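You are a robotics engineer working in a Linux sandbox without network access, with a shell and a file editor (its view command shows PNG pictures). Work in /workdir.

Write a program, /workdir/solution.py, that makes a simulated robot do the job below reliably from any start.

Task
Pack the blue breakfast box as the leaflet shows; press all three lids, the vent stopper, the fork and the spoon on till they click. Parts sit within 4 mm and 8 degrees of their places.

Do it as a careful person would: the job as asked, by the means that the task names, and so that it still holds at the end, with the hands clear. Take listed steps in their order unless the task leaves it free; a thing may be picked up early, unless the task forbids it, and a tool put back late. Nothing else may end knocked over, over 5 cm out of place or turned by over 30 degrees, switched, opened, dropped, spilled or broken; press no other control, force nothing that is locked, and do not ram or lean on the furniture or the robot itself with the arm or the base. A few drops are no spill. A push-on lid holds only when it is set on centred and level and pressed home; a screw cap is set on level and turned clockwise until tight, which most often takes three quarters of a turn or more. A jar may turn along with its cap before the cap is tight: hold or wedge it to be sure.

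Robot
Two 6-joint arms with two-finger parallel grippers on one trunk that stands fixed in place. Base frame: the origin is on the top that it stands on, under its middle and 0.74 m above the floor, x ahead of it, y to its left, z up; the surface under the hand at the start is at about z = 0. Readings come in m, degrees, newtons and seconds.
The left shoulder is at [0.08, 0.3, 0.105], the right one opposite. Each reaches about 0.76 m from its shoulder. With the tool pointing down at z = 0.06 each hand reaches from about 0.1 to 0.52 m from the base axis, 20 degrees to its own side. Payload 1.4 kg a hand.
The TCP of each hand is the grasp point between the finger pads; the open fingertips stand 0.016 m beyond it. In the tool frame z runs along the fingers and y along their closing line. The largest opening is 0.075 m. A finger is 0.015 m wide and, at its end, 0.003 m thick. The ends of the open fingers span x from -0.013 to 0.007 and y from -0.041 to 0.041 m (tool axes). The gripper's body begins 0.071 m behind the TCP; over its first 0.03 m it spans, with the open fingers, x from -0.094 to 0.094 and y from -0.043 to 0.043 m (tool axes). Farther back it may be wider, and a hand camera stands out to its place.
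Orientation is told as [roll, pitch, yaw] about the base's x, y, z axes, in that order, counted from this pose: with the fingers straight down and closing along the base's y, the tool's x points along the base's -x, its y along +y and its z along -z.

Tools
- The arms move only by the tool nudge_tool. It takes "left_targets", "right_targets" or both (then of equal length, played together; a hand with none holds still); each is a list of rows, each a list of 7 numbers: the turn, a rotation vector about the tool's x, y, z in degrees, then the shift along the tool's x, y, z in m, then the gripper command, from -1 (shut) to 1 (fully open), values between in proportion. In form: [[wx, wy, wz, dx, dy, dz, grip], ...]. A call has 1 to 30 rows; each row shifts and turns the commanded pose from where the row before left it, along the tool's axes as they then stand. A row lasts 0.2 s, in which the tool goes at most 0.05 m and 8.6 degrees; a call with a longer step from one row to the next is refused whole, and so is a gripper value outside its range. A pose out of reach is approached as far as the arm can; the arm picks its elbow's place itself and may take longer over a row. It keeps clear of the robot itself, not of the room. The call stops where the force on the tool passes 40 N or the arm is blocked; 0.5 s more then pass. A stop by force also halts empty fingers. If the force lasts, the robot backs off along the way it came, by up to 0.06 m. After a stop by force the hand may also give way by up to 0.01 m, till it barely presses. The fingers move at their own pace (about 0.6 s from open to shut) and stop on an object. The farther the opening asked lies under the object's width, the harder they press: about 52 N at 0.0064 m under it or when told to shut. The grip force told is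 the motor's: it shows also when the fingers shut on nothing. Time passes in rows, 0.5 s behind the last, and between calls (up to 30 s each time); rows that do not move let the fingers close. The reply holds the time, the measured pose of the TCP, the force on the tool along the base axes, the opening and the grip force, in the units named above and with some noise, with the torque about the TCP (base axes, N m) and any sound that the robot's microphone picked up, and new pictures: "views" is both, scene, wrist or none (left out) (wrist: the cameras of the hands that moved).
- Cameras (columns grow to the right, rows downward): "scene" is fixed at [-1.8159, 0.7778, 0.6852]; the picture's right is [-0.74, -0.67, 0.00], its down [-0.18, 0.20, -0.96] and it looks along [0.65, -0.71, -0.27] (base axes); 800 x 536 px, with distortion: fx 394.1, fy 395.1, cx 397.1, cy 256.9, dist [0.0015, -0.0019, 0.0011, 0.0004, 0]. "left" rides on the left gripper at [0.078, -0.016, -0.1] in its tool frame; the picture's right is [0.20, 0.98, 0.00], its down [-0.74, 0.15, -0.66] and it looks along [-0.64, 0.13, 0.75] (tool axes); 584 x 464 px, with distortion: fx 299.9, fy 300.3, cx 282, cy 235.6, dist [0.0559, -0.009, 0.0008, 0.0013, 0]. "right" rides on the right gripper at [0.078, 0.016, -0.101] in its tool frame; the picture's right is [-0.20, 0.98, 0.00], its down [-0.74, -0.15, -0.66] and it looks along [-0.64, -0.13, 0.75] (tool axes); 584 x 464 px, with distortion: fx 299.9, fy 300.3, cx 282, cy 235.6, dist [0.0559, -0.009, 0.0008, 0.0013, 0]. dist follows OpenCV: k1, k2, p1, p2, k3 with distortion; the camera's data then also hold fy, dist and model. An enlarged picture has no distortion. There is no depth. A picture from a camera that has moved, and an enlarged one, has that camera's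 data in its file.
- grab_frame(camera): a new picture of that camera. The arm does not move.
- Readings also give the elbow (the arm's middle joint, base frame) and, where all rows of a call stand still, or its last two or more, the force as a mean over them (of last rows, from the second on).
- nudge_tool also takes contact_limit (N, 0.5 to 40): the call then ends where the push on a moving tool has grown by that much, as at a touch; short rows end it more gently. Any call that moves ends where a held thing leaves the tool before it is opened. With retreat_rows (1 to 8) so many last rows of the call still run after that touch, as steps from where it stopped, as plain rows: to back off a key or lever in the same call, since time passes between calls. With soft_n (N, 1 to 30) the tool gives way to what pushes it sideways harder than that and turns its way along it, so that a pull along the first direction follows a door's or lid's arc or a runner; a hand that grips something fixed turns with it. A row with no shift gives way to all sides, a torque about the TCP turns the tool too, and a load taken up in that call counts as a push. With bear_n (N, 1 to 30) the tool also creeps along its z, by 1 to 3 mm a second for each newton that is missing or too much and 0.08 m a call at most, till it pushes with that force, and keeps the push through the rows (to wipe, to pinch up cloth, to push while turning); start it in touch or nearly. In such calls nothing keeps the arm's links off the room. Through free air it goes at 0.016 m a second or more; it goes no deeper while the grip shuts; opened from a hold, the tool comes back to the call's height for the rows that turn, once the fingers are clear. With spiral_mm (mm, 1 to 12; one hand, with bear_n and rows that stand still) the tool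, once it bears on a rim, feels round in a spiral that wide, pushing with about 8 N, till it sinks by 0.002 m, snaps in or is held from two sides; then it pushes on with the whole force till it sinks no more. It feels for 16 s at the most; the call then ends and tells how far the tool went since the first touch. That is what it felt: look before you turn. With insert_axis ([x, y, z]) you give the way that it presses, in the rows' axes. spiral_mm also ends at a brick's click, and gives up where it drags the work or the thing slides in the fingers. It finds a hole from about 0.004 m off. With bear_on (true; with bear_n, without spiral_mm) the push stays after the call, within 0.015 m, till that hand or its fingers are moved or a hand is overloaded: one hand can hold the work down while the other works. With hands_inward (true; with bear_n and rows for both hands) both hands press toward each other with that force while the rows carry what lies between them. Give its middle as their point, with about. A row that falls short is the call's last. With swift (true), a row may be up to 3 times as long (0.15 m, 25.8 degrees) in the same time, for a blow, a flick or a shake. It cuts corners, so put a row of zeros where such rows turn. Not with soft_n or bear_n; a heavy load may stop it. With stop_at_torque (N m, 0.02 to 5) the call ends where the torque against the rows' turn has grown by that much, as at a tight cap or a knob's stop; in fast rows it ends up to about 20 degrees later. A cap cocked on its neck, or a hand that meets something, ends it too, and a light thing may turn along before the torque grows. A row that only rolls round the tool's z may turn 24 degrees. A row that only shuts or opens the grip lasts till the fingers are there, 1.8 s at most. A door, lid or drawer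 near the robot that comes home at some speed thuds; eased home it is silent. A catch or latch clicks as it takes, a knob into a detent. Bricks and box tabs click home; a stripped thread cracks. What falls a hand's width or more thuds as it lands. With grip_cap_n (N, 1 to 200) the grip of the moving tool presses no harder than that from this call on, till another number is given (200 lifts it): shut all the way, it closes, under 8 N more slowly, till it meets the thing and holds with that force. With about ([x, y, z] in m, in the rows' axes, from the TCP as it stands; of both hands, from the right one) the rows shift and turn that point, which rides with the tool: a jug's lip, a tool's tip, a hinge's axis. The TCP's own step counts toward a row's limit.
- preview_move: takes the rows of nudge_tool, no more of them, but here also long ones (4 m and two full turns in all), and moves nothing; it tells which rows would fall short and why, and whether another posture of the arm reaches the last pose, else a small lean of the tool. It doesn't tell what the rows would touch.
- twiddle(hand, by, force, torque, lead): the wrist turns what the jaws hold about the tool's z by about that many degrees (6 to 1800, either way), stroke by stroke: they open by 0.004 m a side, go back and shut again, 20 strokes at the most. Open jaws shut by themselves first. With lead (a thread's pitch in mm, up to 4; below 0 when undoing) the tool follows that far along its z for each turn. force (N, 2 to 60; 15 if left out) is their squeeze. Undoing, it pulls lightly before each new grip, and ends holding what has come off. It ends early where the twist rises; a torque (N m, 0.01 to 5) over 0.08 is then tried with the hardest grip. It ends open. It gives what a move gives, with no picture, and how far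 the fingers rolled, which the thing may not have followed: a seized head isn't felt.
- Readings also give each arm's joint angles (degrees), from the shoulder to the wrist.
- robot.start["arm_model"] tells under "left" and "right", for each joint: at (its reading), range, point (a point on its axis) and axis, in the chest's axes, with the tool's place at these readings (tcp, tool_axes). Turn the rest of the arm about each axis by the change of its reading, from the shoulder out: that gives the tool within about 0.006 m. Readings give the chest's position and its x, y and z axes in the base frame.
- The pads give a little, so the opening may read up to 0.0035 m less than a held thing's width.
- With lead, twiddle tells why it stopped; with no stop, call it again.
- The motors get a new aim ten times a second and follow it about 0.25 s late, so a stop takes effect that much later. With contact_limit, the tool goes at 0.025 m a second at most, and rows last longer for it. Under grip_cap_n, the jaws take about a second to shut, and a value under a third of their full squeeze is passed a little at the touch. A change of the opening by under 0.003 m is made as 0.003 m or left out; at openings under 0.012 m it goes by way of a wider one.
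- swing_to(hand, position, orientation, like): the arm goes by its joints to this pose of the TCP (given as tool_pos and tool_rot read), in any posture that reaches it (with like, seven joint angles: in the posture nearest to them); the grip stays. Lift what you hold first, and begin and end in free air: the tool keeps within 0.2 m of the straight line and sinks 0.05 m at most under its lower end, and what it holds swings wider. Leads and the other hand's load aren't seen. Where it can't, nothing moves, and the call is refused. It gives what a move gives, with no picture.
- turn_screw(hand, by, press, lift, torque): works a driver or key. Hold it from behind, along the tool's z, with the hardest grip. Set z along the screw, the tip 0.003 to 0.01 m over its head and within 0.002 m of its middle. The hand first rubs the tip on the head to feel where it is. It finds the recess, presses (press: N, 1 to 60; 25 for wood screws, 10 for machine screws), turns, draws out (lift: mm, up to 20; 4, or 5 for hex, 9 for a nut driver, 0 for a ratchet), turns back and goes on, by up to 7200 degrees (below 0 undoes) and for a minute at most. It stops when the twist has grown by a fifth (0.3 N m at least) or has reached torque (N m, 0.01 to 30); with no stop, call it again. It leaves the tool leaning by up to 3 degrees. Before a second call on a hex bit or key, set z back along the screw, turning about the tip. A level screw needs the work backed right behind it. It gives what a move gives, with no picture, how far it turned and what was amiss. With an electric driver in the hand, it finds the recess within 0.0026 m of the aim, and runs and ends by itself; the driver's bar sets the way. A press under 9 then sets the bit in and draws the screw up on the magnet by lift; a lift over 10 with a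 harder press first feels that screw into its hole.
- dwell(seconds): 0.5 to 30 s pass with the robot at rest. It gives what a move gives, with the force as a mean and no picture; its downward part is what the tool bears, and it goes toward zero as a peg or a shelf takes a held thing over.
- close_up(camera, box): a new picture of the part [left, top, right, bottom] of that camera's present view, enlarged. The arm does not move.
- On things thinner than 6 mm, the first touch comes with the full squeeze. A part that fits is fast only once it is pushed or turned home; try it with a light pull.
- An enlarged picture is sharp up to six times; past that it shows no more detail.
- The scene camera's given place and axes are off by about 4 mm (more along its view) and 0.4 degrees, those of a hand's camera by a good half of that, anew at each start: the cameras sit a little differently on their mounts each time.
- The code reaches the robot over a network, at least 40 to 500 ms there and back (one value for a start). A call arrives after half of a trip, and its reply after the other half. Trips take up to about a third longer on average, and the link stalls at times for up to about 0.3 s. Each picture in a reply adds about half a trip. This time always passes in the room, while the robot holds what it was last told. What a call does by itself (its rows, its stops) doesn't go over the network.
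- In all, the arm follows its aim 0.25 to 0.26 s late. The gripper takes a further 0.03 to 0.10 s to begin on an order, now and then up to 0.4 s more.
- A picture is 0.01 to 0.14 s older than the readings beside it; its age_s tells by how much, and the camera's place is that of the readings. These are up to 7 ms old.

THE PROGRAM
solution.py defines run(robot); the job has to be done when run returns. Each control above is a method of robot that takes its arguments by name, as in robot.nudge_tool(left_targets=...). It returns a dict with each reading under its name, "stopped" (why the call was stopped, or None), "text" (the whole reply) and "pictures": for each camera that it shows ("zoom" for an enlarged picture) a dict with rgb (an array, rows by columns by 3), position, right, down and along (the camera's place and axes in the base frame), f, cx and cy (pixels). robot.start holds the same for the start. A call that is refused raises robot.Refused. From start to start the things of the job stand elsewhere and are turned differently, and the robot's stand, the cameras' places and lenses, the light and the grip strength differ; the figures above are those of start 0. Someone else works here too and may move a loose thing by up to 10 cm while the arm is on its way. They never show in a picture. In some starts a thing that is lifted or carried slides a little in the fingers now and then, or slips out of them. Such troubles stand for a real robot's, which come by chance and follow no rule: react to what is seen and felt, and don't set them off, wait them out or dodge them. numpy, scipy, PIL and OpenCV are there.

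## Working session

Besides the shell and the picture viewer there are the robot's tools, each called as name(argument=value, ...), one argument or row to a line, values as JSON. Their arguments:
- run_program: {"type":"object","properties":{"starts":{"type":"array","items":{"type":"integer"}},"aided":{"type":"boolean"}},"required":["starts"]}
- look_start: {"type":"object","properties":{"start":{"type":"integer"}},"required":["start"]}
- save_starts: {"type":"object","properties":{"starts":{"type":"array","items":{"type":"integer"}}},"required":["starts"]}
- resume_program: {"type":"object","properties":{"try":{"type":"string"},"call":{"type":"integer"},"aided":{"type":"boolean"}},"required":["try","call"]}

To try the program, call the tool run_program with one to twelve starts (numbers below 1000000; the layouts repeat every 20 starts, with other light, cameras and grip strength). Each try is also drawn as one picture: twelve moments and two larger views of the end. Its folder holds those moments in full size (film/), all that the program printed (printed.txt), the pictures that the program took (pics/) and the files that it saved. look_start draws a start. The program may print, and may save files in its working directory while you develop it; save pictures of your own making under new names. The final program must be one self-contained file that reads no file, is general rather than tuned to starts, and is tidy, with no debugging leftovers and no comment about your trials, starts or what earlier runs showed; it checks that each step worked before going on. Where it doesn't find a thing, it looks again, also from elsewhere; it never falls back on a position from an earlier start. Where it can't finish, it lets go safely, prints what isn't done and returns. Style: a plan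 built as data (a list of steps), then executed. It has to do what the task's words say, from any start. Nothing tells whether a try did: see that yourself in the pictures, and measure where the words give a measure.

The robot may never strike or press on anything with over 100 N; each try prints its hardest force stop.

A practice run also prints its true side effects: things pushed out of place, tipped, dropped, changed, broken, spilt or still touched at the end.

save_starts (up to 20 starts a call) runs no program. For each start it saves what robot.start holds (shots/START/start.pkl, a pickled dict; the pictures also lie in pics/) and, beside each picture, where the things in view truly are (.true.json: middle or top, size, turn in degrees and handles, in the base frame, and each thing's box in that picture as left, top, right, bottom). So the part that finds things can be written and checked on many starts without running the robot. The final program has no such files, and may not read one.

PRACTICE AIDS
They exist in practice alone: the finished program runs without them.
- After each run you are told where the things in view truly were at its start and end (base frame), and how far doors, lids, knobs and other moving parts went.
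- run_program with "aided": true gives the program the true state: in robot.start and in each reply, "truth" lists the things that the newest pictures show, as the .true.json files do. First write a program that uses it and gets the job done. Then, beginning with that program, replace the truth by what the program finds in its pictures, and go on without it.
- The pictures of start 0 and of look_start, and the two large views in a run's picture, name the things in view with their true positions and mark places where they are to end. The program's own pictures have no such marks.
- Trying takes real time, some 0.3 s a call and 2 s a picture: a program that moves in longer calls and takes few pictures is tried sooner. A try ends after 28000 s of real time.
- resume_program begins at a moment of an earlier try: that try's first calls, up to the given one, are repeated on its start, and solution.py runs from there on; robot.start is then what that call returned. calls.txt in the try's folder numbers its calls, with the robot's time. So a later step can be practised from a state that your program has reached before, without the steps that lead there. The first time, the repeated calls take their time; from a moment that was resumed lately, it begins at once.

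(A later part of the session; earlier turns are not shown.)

```bash
cd /workdir; cat src/k_plan.py; cat src/j_skills.py
```

```text
# ---------------------------------------------------------------------- plan

@dataclass
class Step:
    """Seats a part in another; the seat is x, y, z in mm and a turn in degrees.

    clear, meet: how far above its seat it is clear of everything, and first meets what takes it, in mm.
    play: how far aside it may be seen afterwards, in mm.
    loose: whether it can be shifted about afterwards.
    """
    part: str
    into: str
    seat: tuple
    clear: float
    meet: float
    play: float
    loose: bool = False
    clicks: bool = False

    @property
    def pose(self):
        return shift(*np.array(self.seat[:3]) * MM) @ spin(2, self.seat[3] * DEG)


THINGS = [
    ('leaflet', 'leaflet', 'white'), ('one board', 'board', 'grey'), ('other board', 'board', 'grey'),
    ('box', 'box', 'blue'), ('box lid', 'box lid', 'pale'),
    ('long divider', 'long divider', 'pale'), ('short divider', 'short divider', 'pale'),
    ('first sandwich', 'sandwich', 'toast'), ('second sandwich', 'sandwich', 'toast'),
    ('red pot', 'pot', 'red'), ('red pot lid', 'pot lid', 'red'),
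    ('green pot', 'pot', 'green'), ('green pot lid', 'pot lid', 'green'),
    ('stopper', 'stopper', 'orange'), ('fork', 'fork', 'orange'), ('spoon', 'spoon', 'orange'),
]

FILLING = [
    Step('long divider', 'box', (20.1, 0, 4, 0), 52, 50, 3.5),
    Step('short divider', 'box', (57.5, 0, 4, 90), 52, 50, 3.5),
    Step('red pot', 'box', (58, -30.5, 4, 0), 52, 0, 2.9, loose=True),
    Step('green pot', 'box', (58, 30.5, 4, 0), 52, 0, 2.9, loose=True),
    Step('red pot lid', 'red pot', (0, 0, 28, 0), 25, 8, 2.3, loose=True, clicks=True),
    Step('green pot lid', 'green pot', (0, 0, 28, 0), 25, 8, 2.3, loose=True, clicks=True),
    Step('first sandwich', 'box', (-37.5, -27, 5, 0), 51, 0, 2.5, loose=True),
    Step('second sandwich', 'box', (-37.5, 27, 5, 0), 51, 0, 2.5, loose=True),
]
# A step whose part is already in only checks it, and shifts it back if need be.
LAST_LOOK = [replace(step, play=3) for step in FILLING[4:7]]
CLOSING = [
    Step('box lid', 'box', (0, 0, 48.3, 0), 15, 9, 5, clicks=True),
    Step('stopper', 'box lid', (74, 0, 6, 0), 25, 5, 5, clicks=True),
    Step('fork', 'box lid', (0, -43, 15, 0), 20, 7, 5, clicks=True),
    Step('spoon', 'box lid', (0, 43, 15, 0), 20, 7, 5, clicks=True),
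]
PLAN = FILLING + LAST_LOOK + CLOSING


def run(robot):
    """Executes the plan, and tells what is left of it if it has to stop."""
    packer, left = Packer(robot), list(PLAN)
    try:
        packer.survey()
        while left:
            packer.do(left[0])
            left.pop(0)
    except (DeadEnd, Setback, robot.Refused) as reason:
        parts = [step.part for step in left if step is left[0] or not packer.world[step.part].parent]
        print(f'Stopped, as {reason}. Not done:', ', '.join(dict.fromkeys(parts)))
    packer.finish()


# -------------------------------------------------------------------- skills

SURVEY = np.radians([(8, 16, 83, 79, -33, 97), (7, -33, 125, 79, -36, 90), (-30, -24, 127, 75, -36, 87),
                     (-86, -48, 129, 73, -40, 91), (-25, -45, 127, 69, 36, -98), (-14, 6, 80, 79, 39, -93),
                     (22, -6, 87, 80, 36, -85), (108, -47, 128, 66, 36, -100)])
QUARTERS = block((0.15, 0.4), (0.05, 0.45), [0.02])
PARK = np.radians([65, -3, 85, 84, 0, 0])
TRIALS = [(0, 0, 15), (0, 8, 8), (0, -8, 8), *product((0, 3, -3), (0, 3, -3), [3])]


def note(*words):
    pass


def corners(shape, T):
    return apply(T, block(*zip(shape.low, shape.high)))


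def stray(shape, T, seat):
    """How far a part at T is off its seat: the most that any of its corners is aside, and its height."""
    turned = inverse(seat) @ T
    off = corners(shape, turned) - corners(shape, np.eye(4)) if shape.radius > 0.035 else turned[None, :3, 3]
    return norm(off[:, :2]).max(), off[:, 2].mean()


class Packer:
    """Carries out the steps with both arms."""

    def __init__(self, robot):
        self.arms = [Arm(robot, hand) for hand in MIRROR]
        self.world = World(THINGS)

    def other(self, arm):
        return self.arms[arm is self.arms[0]]

    def obstacles(self, arm):
        return self.world.shapes(arm.held) + self.other(arm).shapes()

    def travel(self, arm, q, alone=True):
        """Moves an arm to a posture, as a rule after parking the other one."""
        if arm.margin(q) < -10 * DEG:
            raise Setback('a pose is out of reach')
        if alone:
            self.park(self.other(arm))
        if np.abs(q - arm.q).max() > 1 * DEG:
            stopped = arm.follow(arm.route(q, self.obstacles(arm)))
            if stopped:
                arm.rise(HOVER / 2)
                raise Setback(stopped)
        if alone and norm(arm.tool[:3, 3] - arm.model.tool(q)[:3, 3]) > 25 * MM:
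            raise Setback('the arm fell short')

    def park(self, arm):
        if np.abs(PARK * MIRROR[arm.hand] - arm.q).max() > 5 * DEG:
            self.travel(arm, PARK * MIRROR[arm.hand], alone=False)

    def survey(self):
        """Looks over the table with each arm, calibrates the arms, and finds the things."""
        sets = []
        for arm in self.arms:
            sets.append([])
            for q in SURVEY * MIRROR[arm.hand]:
                arm.follow(np.linspace(arm.q, q, int(np.abs(q - arm.q).max() / 0.1) + 2)[1:])
                sets[-1].append(arm.look())
        calibrate(sets)
        self.world.fixtures = [(POLE, self.arms[0].model.foot)] + [
            (FOOT, arm.model.foot @ shift(*arm.model.chain.base[:2])) for arm in self.arms]
        self.world.survey(sum(sets, []))

    def vantages(self, arm, point, slant, distance, avoid=(), demerit=None):
        """Up to three postures, best first, in which the camera sees the point at about this slant and distance."""
        q, cameras = arm.stances
        away = cameras[:, :3, 3] - point
        local = -np.einsum('nji,nj->ni', cameras[:, :3, :3], away)
        aside = norm((local[:, :2] / local[:, 2:].clip(1e-3) - [0, -0.42]) / [0.3, 0.17])
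        cost = (aside ** 4 + ((np.arccos(unit(away)[:, 2]) - slant) / (12 * DEG)) ** 2
                + (3 * np.log(norm(away) / distance)) ** 2 + 0.5 * np.abs(q - arm.q).max(1))
        other = self.other(arm).shapes() + list(avoid)
        middles = [apply(T, shape.middle)[0] for shape, T in other]
        cost += 12 * ramp(cdist(cameras[:, :3, 3], middles).min(1), 0.28, 0.15)
        best = np.argsort(cost)[:200 if demerit else 60]
        room = np.minimum(gaps(arm.skin(q[best], OPEN), self.world.shapes(), 0.05) + 0.03,
                          gaps(arm.skin(q[best], OPEN), other, 0.08, table=False))
        found = []
        for _, i in sorted((cost[i] + 40 * (0.08 - gap) + (demerit(cameras[i, :3, 3]) if demerit else 0), i)
                           for i, gap in zip(best, room) if gap > 0.05):
            if len(found) < 3 and all(norm(away[i] - away[j]) > 0.1 for j in found):
                found.append(i)
        return list(q[found])

    def guess(self, thing, slack=3.0):
        tilted = thing.kind.tilts(thing.pose).min() > 2 * DEG and not thing.parent
        colour = self.world.tint(thing, thing.pose)
        return Guess(thing.kind.shape, colour, thing.pose, doubt(4 if tilted else 0.3, slack, slack, 1))

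    def accept(self, thing, guess):
        """Takes a measured pose over if the fit was good; gives its match, or else 0."""
        note('sight', thing.name, twist(shift(*-thing.middle) @ guess.pose @ inverse(thing.pose) @ shift(*thing.middle)), guess)
        good = merit(guess) > 0.3 and (guess.match > 0.55 or guess.shape.radius < 0.1)
        if good and thing.kind.shape.radius > 0.1:
            self.world.move(thing, guess.pose)
        elif good:
            thing.pose = guess.pose
        return good * guess.match

    def sight(self, thing, views, slacks=(3, 10)):
        """Measures a thing near where it should be, farther out if it fits badly there; gives 0 if it is not there."""
        guesses = []
        for slack in slacks:
            if not guesses or guesses[-1].match < 0.92:
                guesses.append(self.guess(thing, slack))
                fit(views, guesses[-1:], self.world.screens(thing), min(slack + 2, thing.kind.reach) * MM)
        return self.accept(thing, max(guesses, key=lambda guess: merit(guess) + 0.03 * (guess is guesses[0])))

    def examine(self, thing):
        """Looks at a part closely from several sides, to tell how it lies; tells whether it is there."""
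        arm = min((arm for arm in self.arms if not arm.held), key=lambda arm: arm.reach_to(thing.middle))
        arm.opening, views, screens = OPEN, [], self.world.screens(thing)

        def demerit(eye):
            hidden = any(shape.hides_at(T, eye, thing.middle, 5 * MM)[0] for shape, T in screens)
            return 10 * hidden + sum(8 * (unit(eye - thing.middle) @ unit(v.eye - thing.middle)) ** 6 for v in views)

        for _ in range(3):
            for q in self.vantages(arm, thing.middle, 45 * DEG, 0.22, demerit=demerit)[:1]:
                self.travel(arm, q)
                views.append(arm.look(corners(thing.kind.shape, thing.pose)))
        guess = self.world.orient(thing, views)
        if merit(guess) > 0.35:
            thing.pose, thing.doubtful = self.world.way_round(thing, guess.pose, views), False
        return not thing.doubtful

    def find(self, thing):
        """Looks for a thing that is not where it was, from more and more places."""
        note('find', thing.name)
        views, refuted = [], []
        last = np.r_[(0.3, 0) if thing.pose is None else thing.middle[:2], 0.02]
        arms = sorted((arm for arm in self.arms if not arm.held), key=lambda arm: arm.reach_to(last))
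        rounds = [(arms[0], last)] + [(arm, None) for arm in arms]
        rounds += [(arm, point * [1, MIRROR[arm.hand][0], 1]) for arm in arms for point in QUARTERS]
        for arm, point in rounds:
            arm.opening = OPEN
            for q in SURVEY * MIRROR[arm.hand] if point is None else self.vantages(arm, point, 20 * DEG, 0.3):
                self.travel(arm, q)
                views.append(arm.look())
                before, alone = thing.pose, len(self.world.family(thing)) == 1
                while len(views) > 1 and self.world.search([thing], views, refuted):
                    note('found', thing.pose[:3, 3] * 1000, lean_of(thing.pose) / DEG)
                    thing.doubtful = alone and thing.kind.portable
                    if not thing.doubtful or self.examine(thing):
                        thing.lost = False
                        return
                    refuted.append(thing.middle)
                    thing.pose = before
        raise DeadEnd(f'the {thing.name} is not to be seen')

    def tightness(self, arm, T):
        """Asks the robot about a tool pose that is close to its own body."""
        if not arm.cramped(T):
            return 0
        self.park(self.other(arm))
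        return arm.tightness(T)

    def plan(self, thing, goals, rise, failed, direct=True):
        """The next carry of a part, unlike those that failed; unless direct, it ends on a free spot."""
        planner = Planner(self.world, self.arms, thing, goals, rise)
        for carry in failed:
            planner.avoid(carry)
        carry = planner.choose(self.tightness, direct)
        note('carry', thing.name, carry and (carry.arm.hand, round(float(carry.cost), 1), 'relay' * carry.relay, *(int(np.arccos(-(T @ carry.hold)[2, 2]) / DEG + 0.5) for T in (carry.start, carry.seat))))
        return carry

    def pick(self, carry, thing):
        """Closes in on a part, sighting it on the way, and grips it."""
        arm, box = carry.arm, self.world['box']
        marks = [thing.parent.base] if thing.parent else [thing]
        if not thing.parent and self.world.over_box(thing.middle) and not self.world['box lid'].parent:
            marks.insert(0, box)
        aside, tool = carry.start[:3, 3] - thing.pose[:3, 3], carry.start @ carry.hold
        arm.opening, thing.pose = OPEN, shift(*-aside) @ carry.start
        top = max(apply(t.pose, t.kind.shape.corners)[:, 2].max() for t in [thing] + marks)
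        clear = top - (tool @ TIPS)[2, 3] + 10 * MM
        self.travel(arm, arm.model.joints(arm.above(tool, max(HOVER * ramp(tool[2, 0], -0.8, -0.4), clear + 15 * MM))))
        for low in (False, True):
            view = arm.look()
            for mark in marks:
                if not self.sight(mark, [view]):
                    arm.rise(HOVER * low)
                    mark.lost = True
                    raise Setback(f'the {mark.name} is not where it was')
            tool = shift(*aside) @ thing.pose @ carry.hold
            way = way_out(thing.pose, tool)
            arm.opening = arm.roomiest(tool, carry.width + 2 * norm(aside), self.world.shapes(thing))
            if not low:
                arm.plumb(shift(*clear * way) @ tool, 8 * MM, grip_cap_n=thing.kind.squeeze)
        left = arm.lower(tool, clear - 6 * MM, way=way)
        note('down', left * 1000, twist(inverse(tool) @ arm.tool), aside * 1000)
        if left > 4 * MM:
            arm.rise(HOVER)
            raise Setback(f'the fingers did not get round the {thing.name}')
        if not arm.clasp(thing.kind, tool, carry.width):
            arm.grip(max(arm.reading('width') + 5 * MM, carry.width + 2 * PLAY))
            arm.rise(HOVER)
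            thing.lost, thing.parent = True, None
            raise Setback(f'the {thing.name} is not in the hand')
        self.world.take(thing)
        arm.held, arm.in_hand, arm.gripped = thing, inverse(carry.hold), carry.width
        arm.in_hand[[0, 2], 3] = (inverse(arm.tool) @ thing.pose)[[0, 2], 3]

    def let_go(self, arm, rise):
        thing, arm.held = arm.held, None
        thing.pose = arm.tool @ arm.in_hand
        arm.grip(arm.roomiest(arm.tool, arm.gripped, self.world.shapes(thing)))
        arm.rise(rise)

    def post_watcher(self, arm, T):
        """Puts the other hand's camera where it sees the held part from a new side, with the tool at T."""
        watcher, shape = self.other(arm), arm.held.kind.shape
        points = apply(T @ arm.in_hand, shape.points[::1 + len(shape.points) // 60])
        middle, hand = points.mean(0), hand_shapes(T, arm.gripped) + [(BRACKET, T)]
        own = unit((T @ arm.model.mount)[:3, 3] - middle)

        def demerit(eye):
            hidden = np.any([part.hides_at(at, eye, points, 3 * MM * (part is PALM)) for part, at in hand], axis=0)
            return 8 * hidden.mean() + 4 * (unit(eye - middle) @ own).clip(0) ** 4

        slant = (40 if shape is BOX_LID else 55) * DEG
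        for q in self.vantages(watcher, middle, slant, 0.38, arm.shapes(arm.model.joints(T)), demerit)[:1]:
            watcher.opening = OPEN
            self.travel(watcher, q, alone=False)
            return watcher

    def watch(self, watcher, mark, *others):
        """The watcher's view, set right by a mark whose pose is known; None if the mark does not show."""
        holder = self.other(watcher)
        view = watcher.look(np.vstack([corners(t.kind.shape, t.pose) for t in (mark, *others)]))
        view.load = [(shape, T) for shape, T in holder.shapes() if shape is not holder.held.kind.shape]
        fits = []
        for x, y, reach in TRIALS:
            if all(guess.match < 0.85 for guess, _ in fits):
                guess, moved = self.guess(mark, 0.1), copy(view)
                guess.doubt /= 5
                moved.place(view.camera @ shift(x * MM, y * MM))
                fit([moved], [guess], self.world.screens(mark), reach * MM, [moved])
                fits.append((guess, moved))
        guess, moved = max(fits, key=lambda pair: merit(pair[0]))
        note('watcher', mark.name, twist(shift(*-mark.middle) @ moved.camera @ inverse(view.camera) @ shift(*mark.middle)), *[g for g, _ in fits])
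        return moved if guess.match > 0.55 and merit(guess) > 0.4 else None

    def peek(self, arm, base, watcher):
        """Draws the held part away for a moment; gives the pose of what it hid, as seen from the watcher."""
        q = arm.q
        self.travel(arm, arm.lifted(q, 0.7), alone=False)
        view = watcher and self.watch(watcher, base)
        base.lost = not view
        if base.lost:
            raise Setback(f'the {base.name} is not where it was')
        self.travel(arm, q, alone=False)
        return inverse(view.camera) @ base.pose

    def measure_held(self, arm, views, others, free):
        """Fits the held part, along with other guesses; unless free, it is taken to sit in the hand as it did."""
        thing, tool = arm.held, views[0].tool
        screens = [(shape, T) for shape, T in self.world.screens(thing) if all(shape is not g.shape for g in others)]
        shape = sandwich(round(arm.reading('width') / MM + 0.5)) if thing.kind.shape is SANDWICH else thing.kind.shape
        sway = thing.kind.sway * DEG
        firm = np.r_[0.5 * DEG, 0.3 * sway, 0.5 * DEG, 2 * MM, 0.7 * MM, 1.5 * MM]
        held = Guess(shape, self.world.tint(thing, thing.pose), tool @ arm.in_hand, firm if free else firm / 5, tool)
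        fit(views, others + [held], screens, (5 if free else 3) * MM, views[1:])
        note('held', thing.name, twist(inverse(tool) @ held.pose @ inverse(arm.in_hand)), held)
        if free and held.match < 0.85:
            unsure = np.r_[0.7 * DEG, sway, 0.7 * DEG, 6 * MM, 0.7 * MM, 6 * MM]
            slides = [Guess(shape, held.colour, tool @ shift(z=z * MM) @ spin(1, angle) @ arm.in_hand, unsure, tool)
                      for z, angle in product((3, 10), (-sway, 0, sway))]
            for slid in slides:
                fit(views, [slid], screens + [(g.shape, g.pose) for g in others], 6 * MM)
            held = max([held] + slides, key=lambda guess: merit(guess) + 0.1 * (guess is held))
            note('slid?', twist(inverse(tool) @ held.pose @ inverse(arm.in_hand)), held)
        if merit(held) > 0.35:
            thing.pose, arm.in_hand = held.pose, inverse(tool) @ held.pose

    def line_up(self, arm, parent, watcher, hidden, free):
        """Measures the held part and what it goes to, with both cameras; tells whether that is still there.

        hidden is the pose from peek, if the part hides what it goes to.
        """
        thing, base, views = arm.held, parent.base, [arm.look()]
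        if hidden is None:
            self.sight(base, views)
            views += filter(None, [watcher and self.watch(watcher, base, thing)])
            fixed = self.guess(base)
            self.measure_held(arm, views, [fixed], free)
            base.lost = not self.accept(base, fixed)
        else:
            self.measure_held(arm, views, [], free)
            views += filter(None, [self.watch(watcher, thing)])
            if len(views) > 1:
                self.measure_held(arm, views, [], False)
                self.world.move(base, views[1].camera @ hidden)
        if free and parent is not base and not base.lost:
            self.sight(parent, views, [1])
            note('onto', ('truth', parent, parent.pose, self.world['box']))
        note('at', ('truth', thing, thing.pose, self.world['box']))
        return not base.lost

    def put(self, carry, step):
        """Lowers the held part into its seat, presses it home if it clicks, and lets go; tells whether it went in."""
        arm, thing, parent = carry.arm, carry.arm.held, self.world[step.into]
        clear, meet, seat = step.clear * MM, step.meet * MM, inverse(parent.pose) @ carry.seat

        def above(height=0):
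            return shift(z=height) @ parent.pose @ seat @ inverse(arm.in_hand)

        def look(free):
            if not self.line_up(arm, parent, watcher, hidden, free):
                arm.rise(clear + 30 * MM - arm.height_over(above()))
                raise Setback(f'the {parent.base.name} is not where it was')

        self.travel(arm, arm.model.joints(above(clear + 15 * MM)))
        watcher = self.post_watcher(arm, above(meet))
        arm.grip(arm.opening)
        arm.snapped = False
        for _ in range(3):
            hidden = self.peek(arm, parent, watcher) if thing.kind.shape is BOX_LID else None
            look(True)
            arm.lower(above(meet + 9 * MM), clear - meet - 6 * MM)
            look(meet > 0)
            arm.lower(above(), meet + 6 * MM, meet + 3 * MM)
            self.line_up(arm, parent, watcher, hidden, False)
            parent.base.lost = False
            aside, high = stray(thing.kind.shape, thing.pose, parent.pose @ seat)
            note('down', aside * 1000, high * 1000, arm.height_over(above()) * 1000)
            if step.clicks and not arm.snapped and aside < 2.5 * MM and high < meet + 2.5 * MM:
                arm.press()
                note('pressed', arm.snapped, twist(inverse(above()) @ arm.tool))
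            if arm.snapped if step.clicks else aside < 4 * MM and high < 3.5 * MM:
                self.let_go(arm, clear + 10 * MM)
                thing.join(parent, step.pose)
                return True
            arm.rise(clear + 15 * MM - high)
        return False

    def set_down(self, carry):
        """Lays the held part on a free spot."""
        arm, thing = carry.arm, carry.arm.held
        self.travel(arm, arm.model.joints(arm.above(carry.seat @ inverse(arm.in_hand), HOVER * 0.75)))
        arm.lower(carry.seat @ inverse(arm.in_hand), 5 * MM)
        self.let_go(arm, HOVER)
        thing.pose, thing.doubtful = carry.seat, lean_of(carry.start) > 30 * DEG

    def inspect(self, thing):
        """Looks down on a part that was put in, until it matches well; gives the seat nearest to it."""
        base, sightings = thing.base, []
        arm = min(self.arms, key=lambda arm: arm.reach_to(thing.middle) + norm(arm.tool[:3, 3] - thing.middle) / 4)
        self.park(self.other(arm))
        arm.opening = OPEN
        for q in self.vantages(arm, thing.middle, 5 * DEG, 0.23):
            self.travel(arm, q)
            views = [arm.look()]
            if not self.sight(base, views):
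                continue
            if base is thing:
                return thing.pose
            seat = min(alike(thing.kind, base.pose @ thing.seat), key=lambda T: norm(rotvec(inverse(T) @ thing.pose)))
            thing.pose = shift(*(thing.pose - seat)[:2, 3]) @ seat
            if match := self.sight(thing, views):
                note('seated', twist(inverse(seat) @ thing.pose), ('truth', thing, thing.pose, self.world['box']))
                sightings.append((match, inverse(base.pose) @ thing.pose, inverse(base.pose) @ seat))
                if match > 0.85:
                    break
        if not sightings:
            thing.lost, thing.parent = True, None
            raise Setback(f'the {thing.name} is not in its place')
        thing.pose, seat = base.pose @ max(sightings, key=lambda sighting: sighting[0])[1:]
        return seat

    def adjust(self, thing, seat, failed):
        """Takes a part that is a little off its seat and shifts it there; tells whether there was room for that."""
        carry = self.plan(thing, alike(thing.kind, seat), HOVER, failed)
        if not carry:
            return False
        arm, parent = carry.arm, thing.parent
        offset = inverse(thing.pose) @ seat
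        offset = shift(*offset[:2, 3]) @ spin(2, yaw_of(offset) * bool(thing.kind.period))
        offset = inverse(carry.start) @ thing.pose @ offset @ inverse(thing.pose) @ carry.start
        self.pick(carry, thing)
        goal = thing.pose @ offset @ inverse(arm.in_hand)
        arm.rise(4 * MM)
        arm.lower(goal, 2.5 * MM)
        self.let_go(arm, HOVER)
        thing.parent = parent
        return True

    def in_place(self, step, failed):
        """Whether a part that was put in is where it belongs; if not, it is shifted there."""
        thing = self.world[step.part]
        seat = self.inspect(thing)
        off = twist(inverse(seat) @ thing.pose)
        aside, askew = norm(off[3:5]), abs(off[2]) * bool(thing.kind.period)
        if aside < step.play * MM and askew < 4 * DEG:
            return True
        if not step.loose:
            thing.parent = None
        elif not self.adjust(thing, seat, failed):
            if aside < 4 * MM and askew < 8 * DEG:
                return True
            raise DeadEnd(f'there is no room to shift the {thing.name}')
        return False

    def do(self, step):
        """Carries out a step, trying again after setbacks."""
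        thing, parent = self.world[step.part], self.world[step.into]
        failed, refused, stuck = [], False, False
        for _ in range(16):
            carry = None
            try:
                for other in self.world.things.values():
                    if other.lost:
                        self.find(other)
                held = any(arm.held for arm in self.arms)
                goals, rise = alike(thing.kind, parent.pose @ step.pose), (step.clear + 15) * MM
                aside, high = min(stray(thing.kind.shape, thing.pose, goal) for goal in goals)
                if step.loose and not step.clicks and not held and aside < 10 * MM and abs(high) < 3 * MM:
                    thing.join(parent, step.pose)
                if thing.parent:
                    if self.in_place(step, failed):
                        return
                    continue
                if thing.doubtful and not held and not self.examine(thing):
                    thing.lost = True
                    continue
                carry = refused and held and self.plan(thing, goals, rise, failed, direct=False)
                carry = carry or self.plan(thing, goals, rise, failed)
                if not carry and (held or stuck):
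                    raise DeadEnd(f'no hand can take the {thing.name} to its place')
                if not carry:
                    thing.lost = stuck = True
                    continue
                if not held:
                    self.pick(carry, thing)
                    if thing.kind.soft:
                        carry.arm.rise(14 * MM, 0.7 * MM)
                    carry.arm.rise(HOVER - 14 * MM * thing.kind.soft)
                if carry.relay:
                    self.set_down(carry)
                    thing.doubtful |= refused
                refused = not carry.relay and not self.put(carry, step)
            except Setback as setback:
                note('setback', setback)
                if carry and not thing.lost and not carry.arm.held:
                    failed.append(carry)
        raise DeadEnd(f'the {thing.name} does not go into its place')

    def finish(self):
        """Lays down what a hand still holds, and takes the hands away."""
        for arm in sorted(self.arms, key=lambda arm: not arm.held):
            try:
                if arm.held:
                    carry = self.plan(arm.held, arm.held.pose[None], HOVER, [], False)
                    if carry:
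                        self.set_down(carry)
                    else:
                        arm.lower(shift(z=-arm.height_over(np.eye(4))) @ arm.tool)
                        self.let_go(arm, HOVER)
                self.park(arm)
            except Setback as setback:
                print(f'The {arm.hand} arm could not be put away: {setback}.')
```

```bash
cd /workdir; cat src/i_holds.py; cat src/h_arm.py
```

```text
# ---------------------------------------------------------- choosing a hold

PITCHES = np.radians([0, -10, 10, -20, 20, -30, 30, -40, 40, -45, 45, -50, 50])
ROUND = np.arange(24) * 15 * DEG
HOVER, PLAY, ASIDE = 60 * MM, 3 * MM, 10 * MM
RELAY, STEEP = 1.5, 0.57
OUTLINE = np.vstack([PALM.skin(40 * MM), BRACKET.corners[:8]])
PROFILE = np.vstack([OUTLINE, np.unique(FINGERS[0].corners * [1, 0, 1], axis=0)])


@dataclass
class Carry:
    """How an arm takes a part somewhere: the part's pose when gripped, the tool's pose on it, and its pose after.

    Close to the robot, the shutting fingers may first draw the part aside to where it is gripped.
    """
    cost: float
    arm: Arm
    start: np.ndarray
    hold: np.ndarray
    width: float
    seat: np.ndarray
    relay: bool


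@cache
def holds(kind, tipped):
    """The poses of the tool on a part, with the width and the cost of each."""
    found, rolls = [], np.radians(kind.rolls)
    for rest, grips in list(zip(kind.rests, kind.grips.values()))[:None if tipped else 1]:
        for (rank, (tip, line, width)), flip, pitch, roll in product(enumerate(grips), (0, HALF), PITCHES, rolls):
            low_corner = shift(np.clip(pitch / (20 * DEG), -1, 1) * 4 * MM, 0, -16 * MM)
            deeper = shift(z=-abs(np.sin(roll)) * width * MM / 2)
            tips = shift(*np.array(tip) * MM) @ deeper @ spin(2, line * DEG + flip)
            found.append((inverse(rest) @ tips @ DOWN @ spin(0, roll) @ spin(1, pitch) @ low_corner,
                          (width + 25 * abs(roll)) * MM, 0.1 * (rank > 0) + abs(roll) / (4 * DEG)))
    return [np.array(column) for column in zip(*found)]


def alike(kind, T):
    """The poses that are as good as T."""
    return T @ spin(2, np.arange(0, WHOLE - 0.01, kind.period) if kind.period else ROUND)


def way_out(T, tool):
    """The steepest way up along those sides of a part at T that the fingers shut on, for a unit of height."""
    across = unit(tool[:3, 1] - (tool[:3, 1] @ T[:3, 2]) * T[:3, 2])
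    return (UP - across[2] * across) / (1 - across[2] ** 2)


def reach_cost(arm, tools, rise):
    """The cost of coming down on each tool pose from rise above; inf where the joints can't."""
    cost = np.full(tools.shape[:-2], np.inf)
    steep = (tools[..., 2, 2] < -STEEP) & (np.abs(tools[..., 2, 1]) < 0.45)
    tools = tools[steep]
    low, high, hover = (arm.margin(arm.model.joints(shift(z=z) @ tools)) for z in (0, rise, HOVER))
    margin, (shoulder, pole) = np.minimum(low, high), arm.berth(tools)
    awkward = ((np.arccos(np.clip(-tools[:, 2, 2], -1, 1)) / (25 * DEG)) ** 2 + 0.6 * ramp(tools[:, 2, 0], 0, -0.5)
               + 2 * ramp(margin, 12 * DEG, 0) ** 2 + (hover < 3 * DEG)
               + 3 * ramp(shoulder, 0.18, 0.135) ** 2 + 2 * ramp(pole, 0.16, 0.13))
    cost[steep] = np.where((margin > 3 * DEG) & (shoulder > 0.12), awkward, np.inf)
    return cost


def strain(arm, tools, openings, rise, shapes):
    """The cost of reaching each tool pose, and of the little room that the hand has there."""
    flat, openings = tools.reshape(-1, 4, 4), np.broadcast_to(openings, tools.shape[:-2]).ravel()
    _, first, back = np.unique(flat.reshape(-1, 16).round(4) + 0.0, axis=0, return_index=True, return_inverse=True)
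    cost = reach_cost(arm, flat[first], rise)
    able = np.flatnonzero(np.isfinite(cost))
    for some in np.array_split(able, len(able) // 40 + 1) if len(able) else ():
        skin = arm.skin(arm.model.joints(flat[first[some]]), openings[first[some]])
        on_the_way = np.hstack([skin[:, 2 * len(FINGER_SKIN):] + z * MM * UP for z in (6, 13, 22, 35)])
        room = np.minimum(gaps(skin, shapes, 8 * MM), gaps(on_the_way, shapes, 12 * MM) - 4 * MM)
        cost[some] += np.where(room > 0, 3 * ramp(room, 4 * MM, 0) ** 2 + 0.4 * ramp(room, 8 * MM, 4 * MM), np.inf)
    return cost[back].reshape(tools.shape[:-2])


@dataclass
class Site:
    """A place of a part, given by its alike poses, and the cost of each hold there: by arm, pose and hold."""
    ways: np.ndarray
    costs: np.ndarray

    @cached_property
    def asked(self):
        """The holds about which the robot has been asked."""
        return np.zeros(self.costs.shape, bool)

    @property
    def least(self):
        return self.costs.min(1)


class Planner:
    """Finds the best next carry of a part: to one of its goals, or else to a spot on the way there.

    A spot serves to change the arm or the hold, or to stand up a part that lies on its side.
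    """

    def __init__(self, world, arms, thing, goals, rise):
        self.world, self.arms, self.thing = world, arms, thing
        self.tipped = thing.kind.rest_of(thing.pose) > 0
        self.holds, self.widths, self.ranks = holds(thing.kind, self.tipped)
        self.holder = next((arm for arm in arms if arm.held), None)
        if self.holder:
            self.holds = np.vstack([self.holds, [inverse(self.holder.in_hand)]])
            self.widths, self.ranks = np.r_[self.widths, self.holder.gripped], np.r_[self.ranks, 0]
        self.start = self.in_hand() if self.holder else self.at_rest()
        self.goal = self.site(goals, (-0.75 if thing.kind.soft else 0.5) * MM, rise, world.shapes(thing))
        upward = (goals[:, None] @ self.holds)[..., 2, :3]
        self.goal.costs += np.where(upward[..., 0] < -0.55, np.inf, 6 * ramp(upward[..., 2], -0.82, -0.7))

    def site(self, ways, play, rise, shapes, extra=0.0):
        tools = ways[:, None] @ self.holds
        extra = extra + self.ranks + 4 * (headroom(self.world.clutter * CLUTTER, apply(tools, OUTLINE)) < 0)
        costs = [strain(arm, tools, self.widths + 2 * play, rise, shapes) + extra for arm in self.arms]
        return Site(ways, np.array(costs))

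    def in_hand(self):
        """The site of a part that is held, with no hold but the present one."""
        costs = np.full((len(self.arms), 1, len(self.holds)), np.inf)
        costs[self.arms.index(self.holder), 0, -1] = 0
        return Site(self.thing.pose[None], costs)

    def at_rest(self):
        """The site where the part lies; holds that would catch another thing between the fingers are ruled out."""
        thing, world = self.thing, self.world
        ways, boxed = alike(thing.kind, thing.pose), world.over_box(thing.middle, 0)
        cramped = not boxed and self.arms[0].cramped(shift(*thing.middle) @ DOWN)
        asides = np.repeat([0, ASIDE, -ASIDE] if cramped and thing.kind.stable else [0], len(ways))
        ways = np.resize(ways, (len(asides), 4, 4)) @ np.array([shift(y=aside) for aside in asides])
        asides = np.abs(asides[:, None])
        play, rise = (MM, HOVER) if boxed else (PLAY, HOVER / 2)
        site = self.site(ways, asides + play, rise, world.shapes(), asides / ASIDE)
        jaws = np.array([block((-5 * MM, 5 * MM), np.linspace(-0.5, 0.5, 25) * w, (0, 15 * MM)) for w in self.widths])
        jaws = apply(site.ways[:, None] @ self.holds, jaws)
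        caught = gaps(np.concatenate(jaws), world.screens(thing, thing.parent), 1 * MM, table=False) < 0
        site.costs[:, caught.reshape(jaws.shape[:2])] = np.inf
        return site

    def avoid(self, carry):
        """Makes picks like that of a failed carry cost more."""
        apart = inverse(carry.start @ carry.hold) @ self.start.ways[:, None] @ self.holds
        angles = np.arccos(np.clip((np.trace(apart, axis1=2, axis2=3) - 2) / 2, -1, 1))
        near = norm(apart[..., :3, 3]) < 0.05
        self.start.costs[self.arms.index(carry.arm)] += 2.5 * ramp(angles, 90 * DEG, 0) * near

    def spread(self, first, spots):
        """The cost of getting from a site to each spot, by way of others; all are given by the costs of their holds."""
        held = first
        for _ in range(1 + 2 * self.tipped):
            there = (spots + held).min((1, 2)) + RELAY
            held = np.minimum(first, (spots + there[:, None, None]).min(0))
        return there

    def detour(self, T):
        """The cost of how far a spot lies out of the way."""
        start, goal, spot = self.thing.pose[:2, 3], self.goal.ways[0, :2, 3], T[..., :2, 3]
        return norm(spot - start) + norm(spot - goal) - norm(goal - start)

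    def spots(self):
        """The most promising sites for setting the part down."""
        thing, kind, relief = self.thing, self.thing.kind, self.world.relief(self.thing)
        poses, rough = [], []
        for rest in range(len(kind.rests) if self.tipped and not kind.period else 1):
            free = self.world.spots(thing, kind.rests[rest])
            free = free[np.argsort(norm(free[:, :2, 3] - self.goal.ways[0, :2, 3]))[:600 + 1200 * self.tipped]]
            poses.append(free[np.random.default_rng(0).permutation(len(free))[:150]])
            tools = np.array([alike(kind, T)[::1 if kind.period else 2] for T in poses[-1]])[:, :, None] @ self.holds
            down = tools[..., 2, 2] < -STEEP
            tools[down] *= (headroom(relief, apply(tools[down], PROFILE)) > 0.5 * MM)[:, None, None]
            extra = self.ranks + self.detour(poses[-1])[:, None]
            rough.append(np.stack([reach_cost(arm, tools, HOVER).min(1) + extra for arm in self.arms], axis=1))
        through = sum(self.spread(end.least, np.vstack(rough)) for end in (self.start, self.goal))
        chosen = [some[i] for some, costs in zip(poses, np.split(through, np.cumsum([len(p) for p in poses])))
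                  for i in np.argsort(costs)[:6] if np.isfinite(costs[i])]
        return [self.site(alike(kind, T), PLAY, HOVER, self.world.shapes(thing), self.detour(T)) for T in chosen]

    def choose(self, tightness, direct=True):
        """The best carry whose two ends the robot allows, if there is one."""
        ends, spots = [self.goal] * direct, None
        while True:
            first, last = self.start.least, self.goal.least
            handy = (first + last).min() < first.min() + last.min() + 2 * RELAY
            if spots is None and not (direct and handy) and not self.thing.parent and self.thing.kind.stable:
                spots = self.spots()
                ends += spots
            if not ends:
                return None
            onward = np.r_[[0] * direct, self.spread(last, np.array([s.least for s in spots])) if spots else []]
            totals = np.array([first + end.least + cost for end, cost in zip(ends, onward)])
            if not np.isfinite(totals.min()):
                return None
            end, arm, hold = np.unravel_index(totals.argmin(), totals.shape)
            poses = []
            for site in (self.start, ends[end]):
                way = site.costs[arm, :, hold].argmin()
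                if not (site is self.start and self.holder or site.asked[arm, way, hold]):
                    tools = site.ways[:, None] @ self.holds
                    same = (np.abs(tools - tools[way, hold]) < [0.1, 0.1, 0.1, 6 * MM]).all((2, 3))
                    site.costs[arm][same & ~site.asked[arm]] += tightness(self.arms[arm], tools[way, hold])
                    site.asked[arm] |= same
                    break
                poses.append(site.ways[way])
            else:
                return Carry(totals.min(), self.arms[arm], poses[0], self.holds[hold], self.widths[hold],
                             poses[1], ends[end] is not self.goal)


# -------------------------------------------------------------------- moving

OPEN, SLACK = 0.075, 0.8
FINGER_SKIN = FINGERS[0].skin(3 * MM)
BODY_SKIN = np.vstack([PALM.skin(15 * MM), BRACKET.skin(15 * MM)])
LINK_SKIN = LINK.skin(30 * MM)
TIPS = shift(z=16 * MM)
CLASPS = [(0, 3.2), (2, 3.2), (-2, 3.2), (2, 2), (-2, 1.5), (3, 1), (-3, 0)]
CARRY = np.radians([-18, 100, 84])
MIRROR = {'left': np.ones(6), 'right': np.array([-1, 1, 1, 1, -1, -1])}


def gaps(points, shapes, limit, table=True):
    """For each set of points, its least distance from the table and the shapes, up to a limit."""
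    least = np.minimum(points[..., 2] + (not table), limit)
    low, high = points.min((0, 1)) - limit, points.max((0, 1)) + limit
    for shape, T in shapes:
        corners = apply(T, shape.corners)
        if (corners.min(0) < high).all() and (corners.max(0) > low).all():
            local = apply(inverse(T), points)
            near = ((local > shape.low - limit) & (local < shape.high + limit)).all(-1)
            least[near] = np.minimum(least[near], shape.distance(local[near]))
    return least.min(1)


class Arm:
    """One arm. Poses are true poses of the tool, as the calibrated model gives them."""

    def __init__(self, robot, hand):
        self.robot, self.hand = robot, hand
        self.model = Model(robot.start, hand)
        self.reply = robot.start
        self.aim, self.opening = read_pose(robot.start, hand), OPEN
        self.held, self.in_hand, self.gripped, self.snapped = None, None, 0.0, False
        picture = robot.start['pictures'][hand]
        self.size, self.f = np.array(picture['rgb'].shape[1::-1]), picture['f']

    def reading(self, name):
        return self.reply[f'{self.hand}_{name}']

    @property
    def q(self):
        return self.model.chain.solve(read_pose(self.reply, self.hand))

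    @property
    def tool(self):
        return self.model.tool(self.q)

    @cached_property
    def stances(self):
        """Many postures with the hand over the table, and the camera's pose in each."""
        low, high = np.radians([(-100, -60, 45, 120, -70, -110), (70, 50, 150, 200, 70, 110)])
        q = np.random.default_rng(0).uniform(low, high, (300000, 6)) * MIRROR[self.hand]
        q[:, 3] -= q[:, 1] + q[:, 2]
        wrists = self.model.chain.frames(q)[3][:, :3, 3] - self.model.chain.base
        q = q[(self.margin(q) > 4 * DEG) & (wrists[:, 0] * np.cos(q[:, 0]) + wrists[:, 1] * np.sin(q[:, 0]) > 0.08)]
        tools = self.model.tool(q)
        high = tools[:, 2, 3] > 0.09
        return q[high], tools[high] @ self.model.mount

    def links(self, q):
        """The poses of the pieces that make up the arm from the shoulder to the wrist."""
        shoulder, elbow, end = (self.model.foot @ T for T in self.model.chain.frames(q)[:3])
        return [shoulder @ shift(z=0.15), elbow, elbow @ shift(z=0.14), end @ shift(z=-0.02)]

    def shapes(self, q=None):
        """The shapes of the arm and its load, now or in the posture q."""
        q = self.q if q is None else q
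        tool = self.model.tool(q)
        load = [(self.held.kind.shape, tool @ self.in_hand)] if self.held else []
        return hand_shapes(tool, self.reading('width')) + [(BRACKET, tool)] + [(LINK, T) for T in self.links(q)] + load

    def skin(self, q, opening, load=()):
        """Points on the arm, and on its load, for each posture."""
        tool, finger = self.model.tool(q), FINGER_SKIN + np.multiply.outer(opening, [[0, 0.5, 0]])
        hand = [apply(tool, points) for points in (finger, finger * [1, -1, 1], BODY_SKIN, *load)]
        return np.concatenate(hand + [apply(T, LINK_SKIN) for T in self.links(q)], axis=1)

    def margin(self, q):
        """How far the joints are from their limits, and the elbow from straight."""
        low, high = self.model.chain.limits.T
        straight = q[..., 2] - self.model.chain.crank - 20 * DEG
        return np.nan_to_num(np.minimum(np.minimum(q - low, high - q).min(-1), straight), nan=-1)

    def mind_load(self, slipped):
        """Keeps track of the load. After a slip, or if they are slack, the fingers get time to shut."""
        for wait in (slipped, False):
            if wait or self.reading('gripper_force') < SLACK:
                self.reply = self.robot.nudge_tool(**{self.hand + '_targets': [self.row(np.zeros(6))] * 12})
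        self.held.pose = self.tool @ self.in_hand
        if self.reading('width') < 0.3 * self.gripped:
            self.held.lost, self.held = True, None
            self.rise(HOVER)
            raise Setback('the hand is empty')

    def row(self, step):
        return [*np.degrees(step[:3]).tolist(), *step[3:].tolist(), 2 * min(self.opening / OPEN, 1) - 1]

    def send(self, path, touching=False, **options):
        """Leads the tool through read poses; gives why it was stopped, if it was.

        In free air the steps count from where the tool is, which makes up for its sag;
        in touch they count from where it was last aimed.
        """
        rows, last = [], self.aim if touching else read_pose(self.reply, self.hand)
        for T in path:
            whole = twist(inverse(last) @ T)
            count = int(max(norm(whole[:3]) / (8 * DEG), norm(whole[3:]) / 0.045)) + 1
            for i in range(count):
                rows.append(self.row(twist(inverse(untwist(whole * i / count)) @ untwist(whole * (i + 1) / count))))
            last = T
        for i in range(0, len(rows), 30):
            self.reply = self.robot.nudge_tool(**{self.hand + '_targets': rows[i:i + 30]}, **options)
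            self.snapped |= any(word in str(self.reply.get('heard')) for word in ('snap', 'click'))
            stopped = self.reply['stopped']
            self.aim = read_pose(self.reply, self.hand) if stopped else last
            slipped = 'left the tool' in str(stopped)
            if self.held:
                self.mind_load(slipped)
            if slipped:
                return self.send(path[np.abs(path - self.aim).sum((1, 2)).argmin():], touching=touching, **options)
            if stopped:
                return stopped

    def follow(self, joints, **options):
        if (self.margin(joints) < -15 * DEG).any():
            raise Setback('a pose is out of reach')
        return self.send(self.model.chain.forward(joints), **options)

    def grip(self, opening, **options):
        self.opening = opening
        return self.send([self.aim], touching=True, **options)

    def clasp(self, kind, T, width):
        """Shuts the fingers on a part, with the tool at T; tells whether they have stopped on something as wide as it.

        A soft part holds only once it has given way. Met flat, it stops the fingers too soon, so they try again aslant.
        """
        wide = self.opening
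        for roll, give in CLASPS if kind.soft else CLASPS[:1]:
            if roll:
                self.grip(wide)
                self.plumb(T @ TIPS @ spin(0, roll * DEG) @ inverse(TIPS), contact_limit=15)
            for _ in range(2):
                self.grip(0)
            less = width - self.reading('width')
            if less > give * MM:
                break
        most = min((14 if kind.soft else 6) * MM, 0.7 * width)
        return self.reading('gripper_force') > SLACK and -4 * MM < less < most

    def reach_to(self, point):
        return norm(self.model.chain.base - point)

    def height_over(self, T):
        return self.tool[2, 3] - T[2, 3]

    def plumb(self, T, step=5 * MM, way=UP, **options):
        """Moves the tool onto the line that leads up from T this way, and then along it to T."""
        height = self.height_over(T)
        heights = np.linspace(height, 0, int(abs(height) / step) + 2)[1:]
        return self.follow(self.model.joints(np.array([shift(*z * way) @ T for z in heights])), **options)

    def above(self, T, height):
        """The pose T lifted by this height, or as far as the joints let it."""
        poses = np.array([shift(z=z) @ T for z in np.arange(height, -5 * MM, -5 * MM).clip(0)])
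        return poses[np.argmax(np.r_[self.margin(self.model.joints(poses[:-1])) > 0, True])]

    def rise(self, height, step=12 * MM):
        self.plumb(self.above(self.tool, max(height, 1 * MM)), step)

    def lower(self, T, *pauses, way=UP):
        """Lowers the tool gently onto T, setting it in line at each pause; gives how far above T it ends.

        Friction can stop the arm too, so a stop counts only if a short push gets no further.
        """
        for pause in [p for p in pauses if p < self.height_over(T) - 1 * MM] + [0]:
            goal = shift(*pause * way) @ T
            while self.plumb(goal, way=way, contact_limit=15) and self.height_over(goal) > 2 * MM:
                before = self.height_over(goal)
                self.plumb(shift(*max(before - 6 * MM, 0) * way) @ goal, way=way)
                if before - self.height_over(goal) < 2.5 * MM or self.height_over(goal) < 2 * MM:
                    break
            if self.height_over(goal) > 3 * MM:
                self.ease()
                break
        return self.height_over(T)

    def press(self):
        """Pushes the load straight down, harder and harder, until it snaps in."""
        q, chain = self.q, self.model.chain
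        wind_up = chain.wind_up(q, self.in_hand[:3, 3])
        for force in range(10, 71, 5):
            if self.snapped or self.send([chain.forward(q + force * wind_up)] * 2, touching=True):
                break
            note('press', force, twist(inverse(chain.forward(q)) @ chain.forward(self.q)))
            if self.reading('ft_force')[2] > 36:
                break
        self.ease()

    def ease(self):
        """Takes the push off."""
        self.send([read_pose(self.reply, self.hand)] * 2, touching=True)

    def roomiest(self, T, width, shapes):
        """The opening at which the fingers, with the tool at T, are farthest from both a part and the shapes."""
        plays = np.arange(1.5, 7, 0.5) * MM
        fingers = np.array([FINGER_SKIN + [0, width / 2 + play, 0] for play in plays])
        room = gaps(apply(T, np.concatenate([fingers, fingers * [1, -1, 1]], axis=1)), shapes, 8 * MM, table=False)
        return max(width + 2 * plays[np.minimum(room, plays).argmax()], 12.5 * MM)

    def berth(self, tools):
        """How far the palm is from the nearer shoulder, and from the pole."""
        palm = (inverse(self.model.foot) @ tools)[..., :3, :] @ [-0.023, 0, -0.068, 1]
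        aside = norm(np.abs(palm[..., :2]) - np.abs(self.model.chain.base[:2]))
        return np.hypot(aside, (palm[..., 2] - 0.075).clip(0)), norm(palm[..., :2])

    def cramped(self, tools):
        """Whether the robot, which keeps a wide berth of itself, might balk at any of the tool poses."""
        return np.min(self.berth(tools)) < 0.2

    def balks(self, joints):
        """The postures of a way that the robot would stop short of, numbered from its end."""
        poses = self.model.chain.forward(np.vstack([self.q, joints]))
        rows = [self.row(twist(step))[:6] + [1] for step in inverse(poses[:-1]) @ poses[1:]]
        try:
            preview = self.robot.preview_move(**{self.hand + '_targets': rows})
        except self.robot.Refused:
            return set()
        short = re.search(r'short: row ([\d, ]+)', preview['text'])
        note('allows', self.hand, poses[-1, :3, 3] * 1000, short and short.string[:150])
        return {len(rows) - int(row) for row in short[1].split(',')} if short else set()

    def tightness(self, T):
        """A cost if the robot only just lets the tool come down on T, and inf if it doesn't."""
        around = [shift(x * MM, y * MM) @ T for x, y in ((5, 0), (0, 5), (-5, 0), (0, -5))]
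        descent = [self.above(T, HOVER), self.above(T, HOVER / 2), shift(z=-4 * MM) @ T]
        joints = self.model.joints(np.array(descent + around))
        balks = self.balks(np.vstack([np.linspace(self.q, self.lifted(joints[0], 0.5), 6)[1:], joints]))
        return np.inf if balks & {4, 5, 6} else 4 * bool(balks & {0, 1, 2, 3})

    def lifted(self, q, share):
        """The posture q with the hand drawn up and in."""
        return np.r_[q[0], q[1:4] + share * (CARRY - q[1:4]), q[4:]]

    def outside(self, q, way):
        """The posture q, with the hand moved this way if it is cramped there."""
        tool = self.model.tool(q)
        moved = self.model.joints(shift(*way) @ tool)
        return moved if any(way) and self.cramped(tool) and self.margin(moved) > 0 else q

    def route(self, goal, shapes):
        """A way through joint space that keeps clear of the shapes and the robot, lifted as far as that takes."""
        load = [apply(self.in_hand, self.held.kind.shape.skin(10 * MM))] if self.held else []
        start, pace, routes = self.q, 0.05 if self.held else 0.09, []
        opening = max(self.opening, self.reading('width'))
        for way, lift in product([(0, 0, 0), (0.12, 0, 0.02), (0.06, 0, 0.12)], (0, 0.1, 0.2, 0.35, 0.6, 1)):
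            first, last = self.outside(start, way), self.outside(goal, way)
            corners = [start, first, self.lifted(first, lift), self.lifted(last, lift), last, goal]
            path = np.vstack([np.linspace(a, b, int(np.abs(b - a).max() / pace) + 2)[1:]
                              for a, b in zip(corners, corners[1:]) if (a != b).any()])
            if any(np.array_equal(path, tried) for _, tried in routes):
                continue
            room = gaps(self.skin(np.vstack([start, path]), opening, load), shapes, 30 * MM)
            steps = np.arange(len(room))
            wanted = np.minimum(np.minimum(room[0] + 4 * MM * steps, room[-1] + 4 * MM * steps[::-1]), 28 * MM)
            spare = (room - wanted).min() + 3 * MM
            if self.cramped(self.model.tool(path)) and self.balks(path[::-(len(path) // 30 + 1)][::-1]) - {0}:
                spare = min(spare, 0) - 25 * MM
            routes.append((spare, path))
            if spare > 0:
                break
        return max(routes, key=lambda route: route[0])[1]

    def look(self, points=None):
        """A picture, enlarged to the points if there are any."""
        low, high = np.zeros(2), self.size
        if points is not None:
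            local = apply(inverse(self.tool @ self.model.mount), points)
            pixels = local[:, :2] / local[:, 2:].clip(1e-3) * self.f + self.size / 2
            half = self.size * np.clip((np.ptp(pixels, axis=0) / self.size).max() / 2 + 0.06, 0.15, 0.5)
            middle = np.clip((pixels.min(0) + pixels.max(0)) / 2, half, self.size - half)
            low, high = middle - half, middle + half
        picture = self.robot.close_up(camera=self.hand, box=np.r_[low, high].astype(int).tolist())['pictures']['zoom']
        return View(self.model, self.q, self.reading('width'), picture)
```

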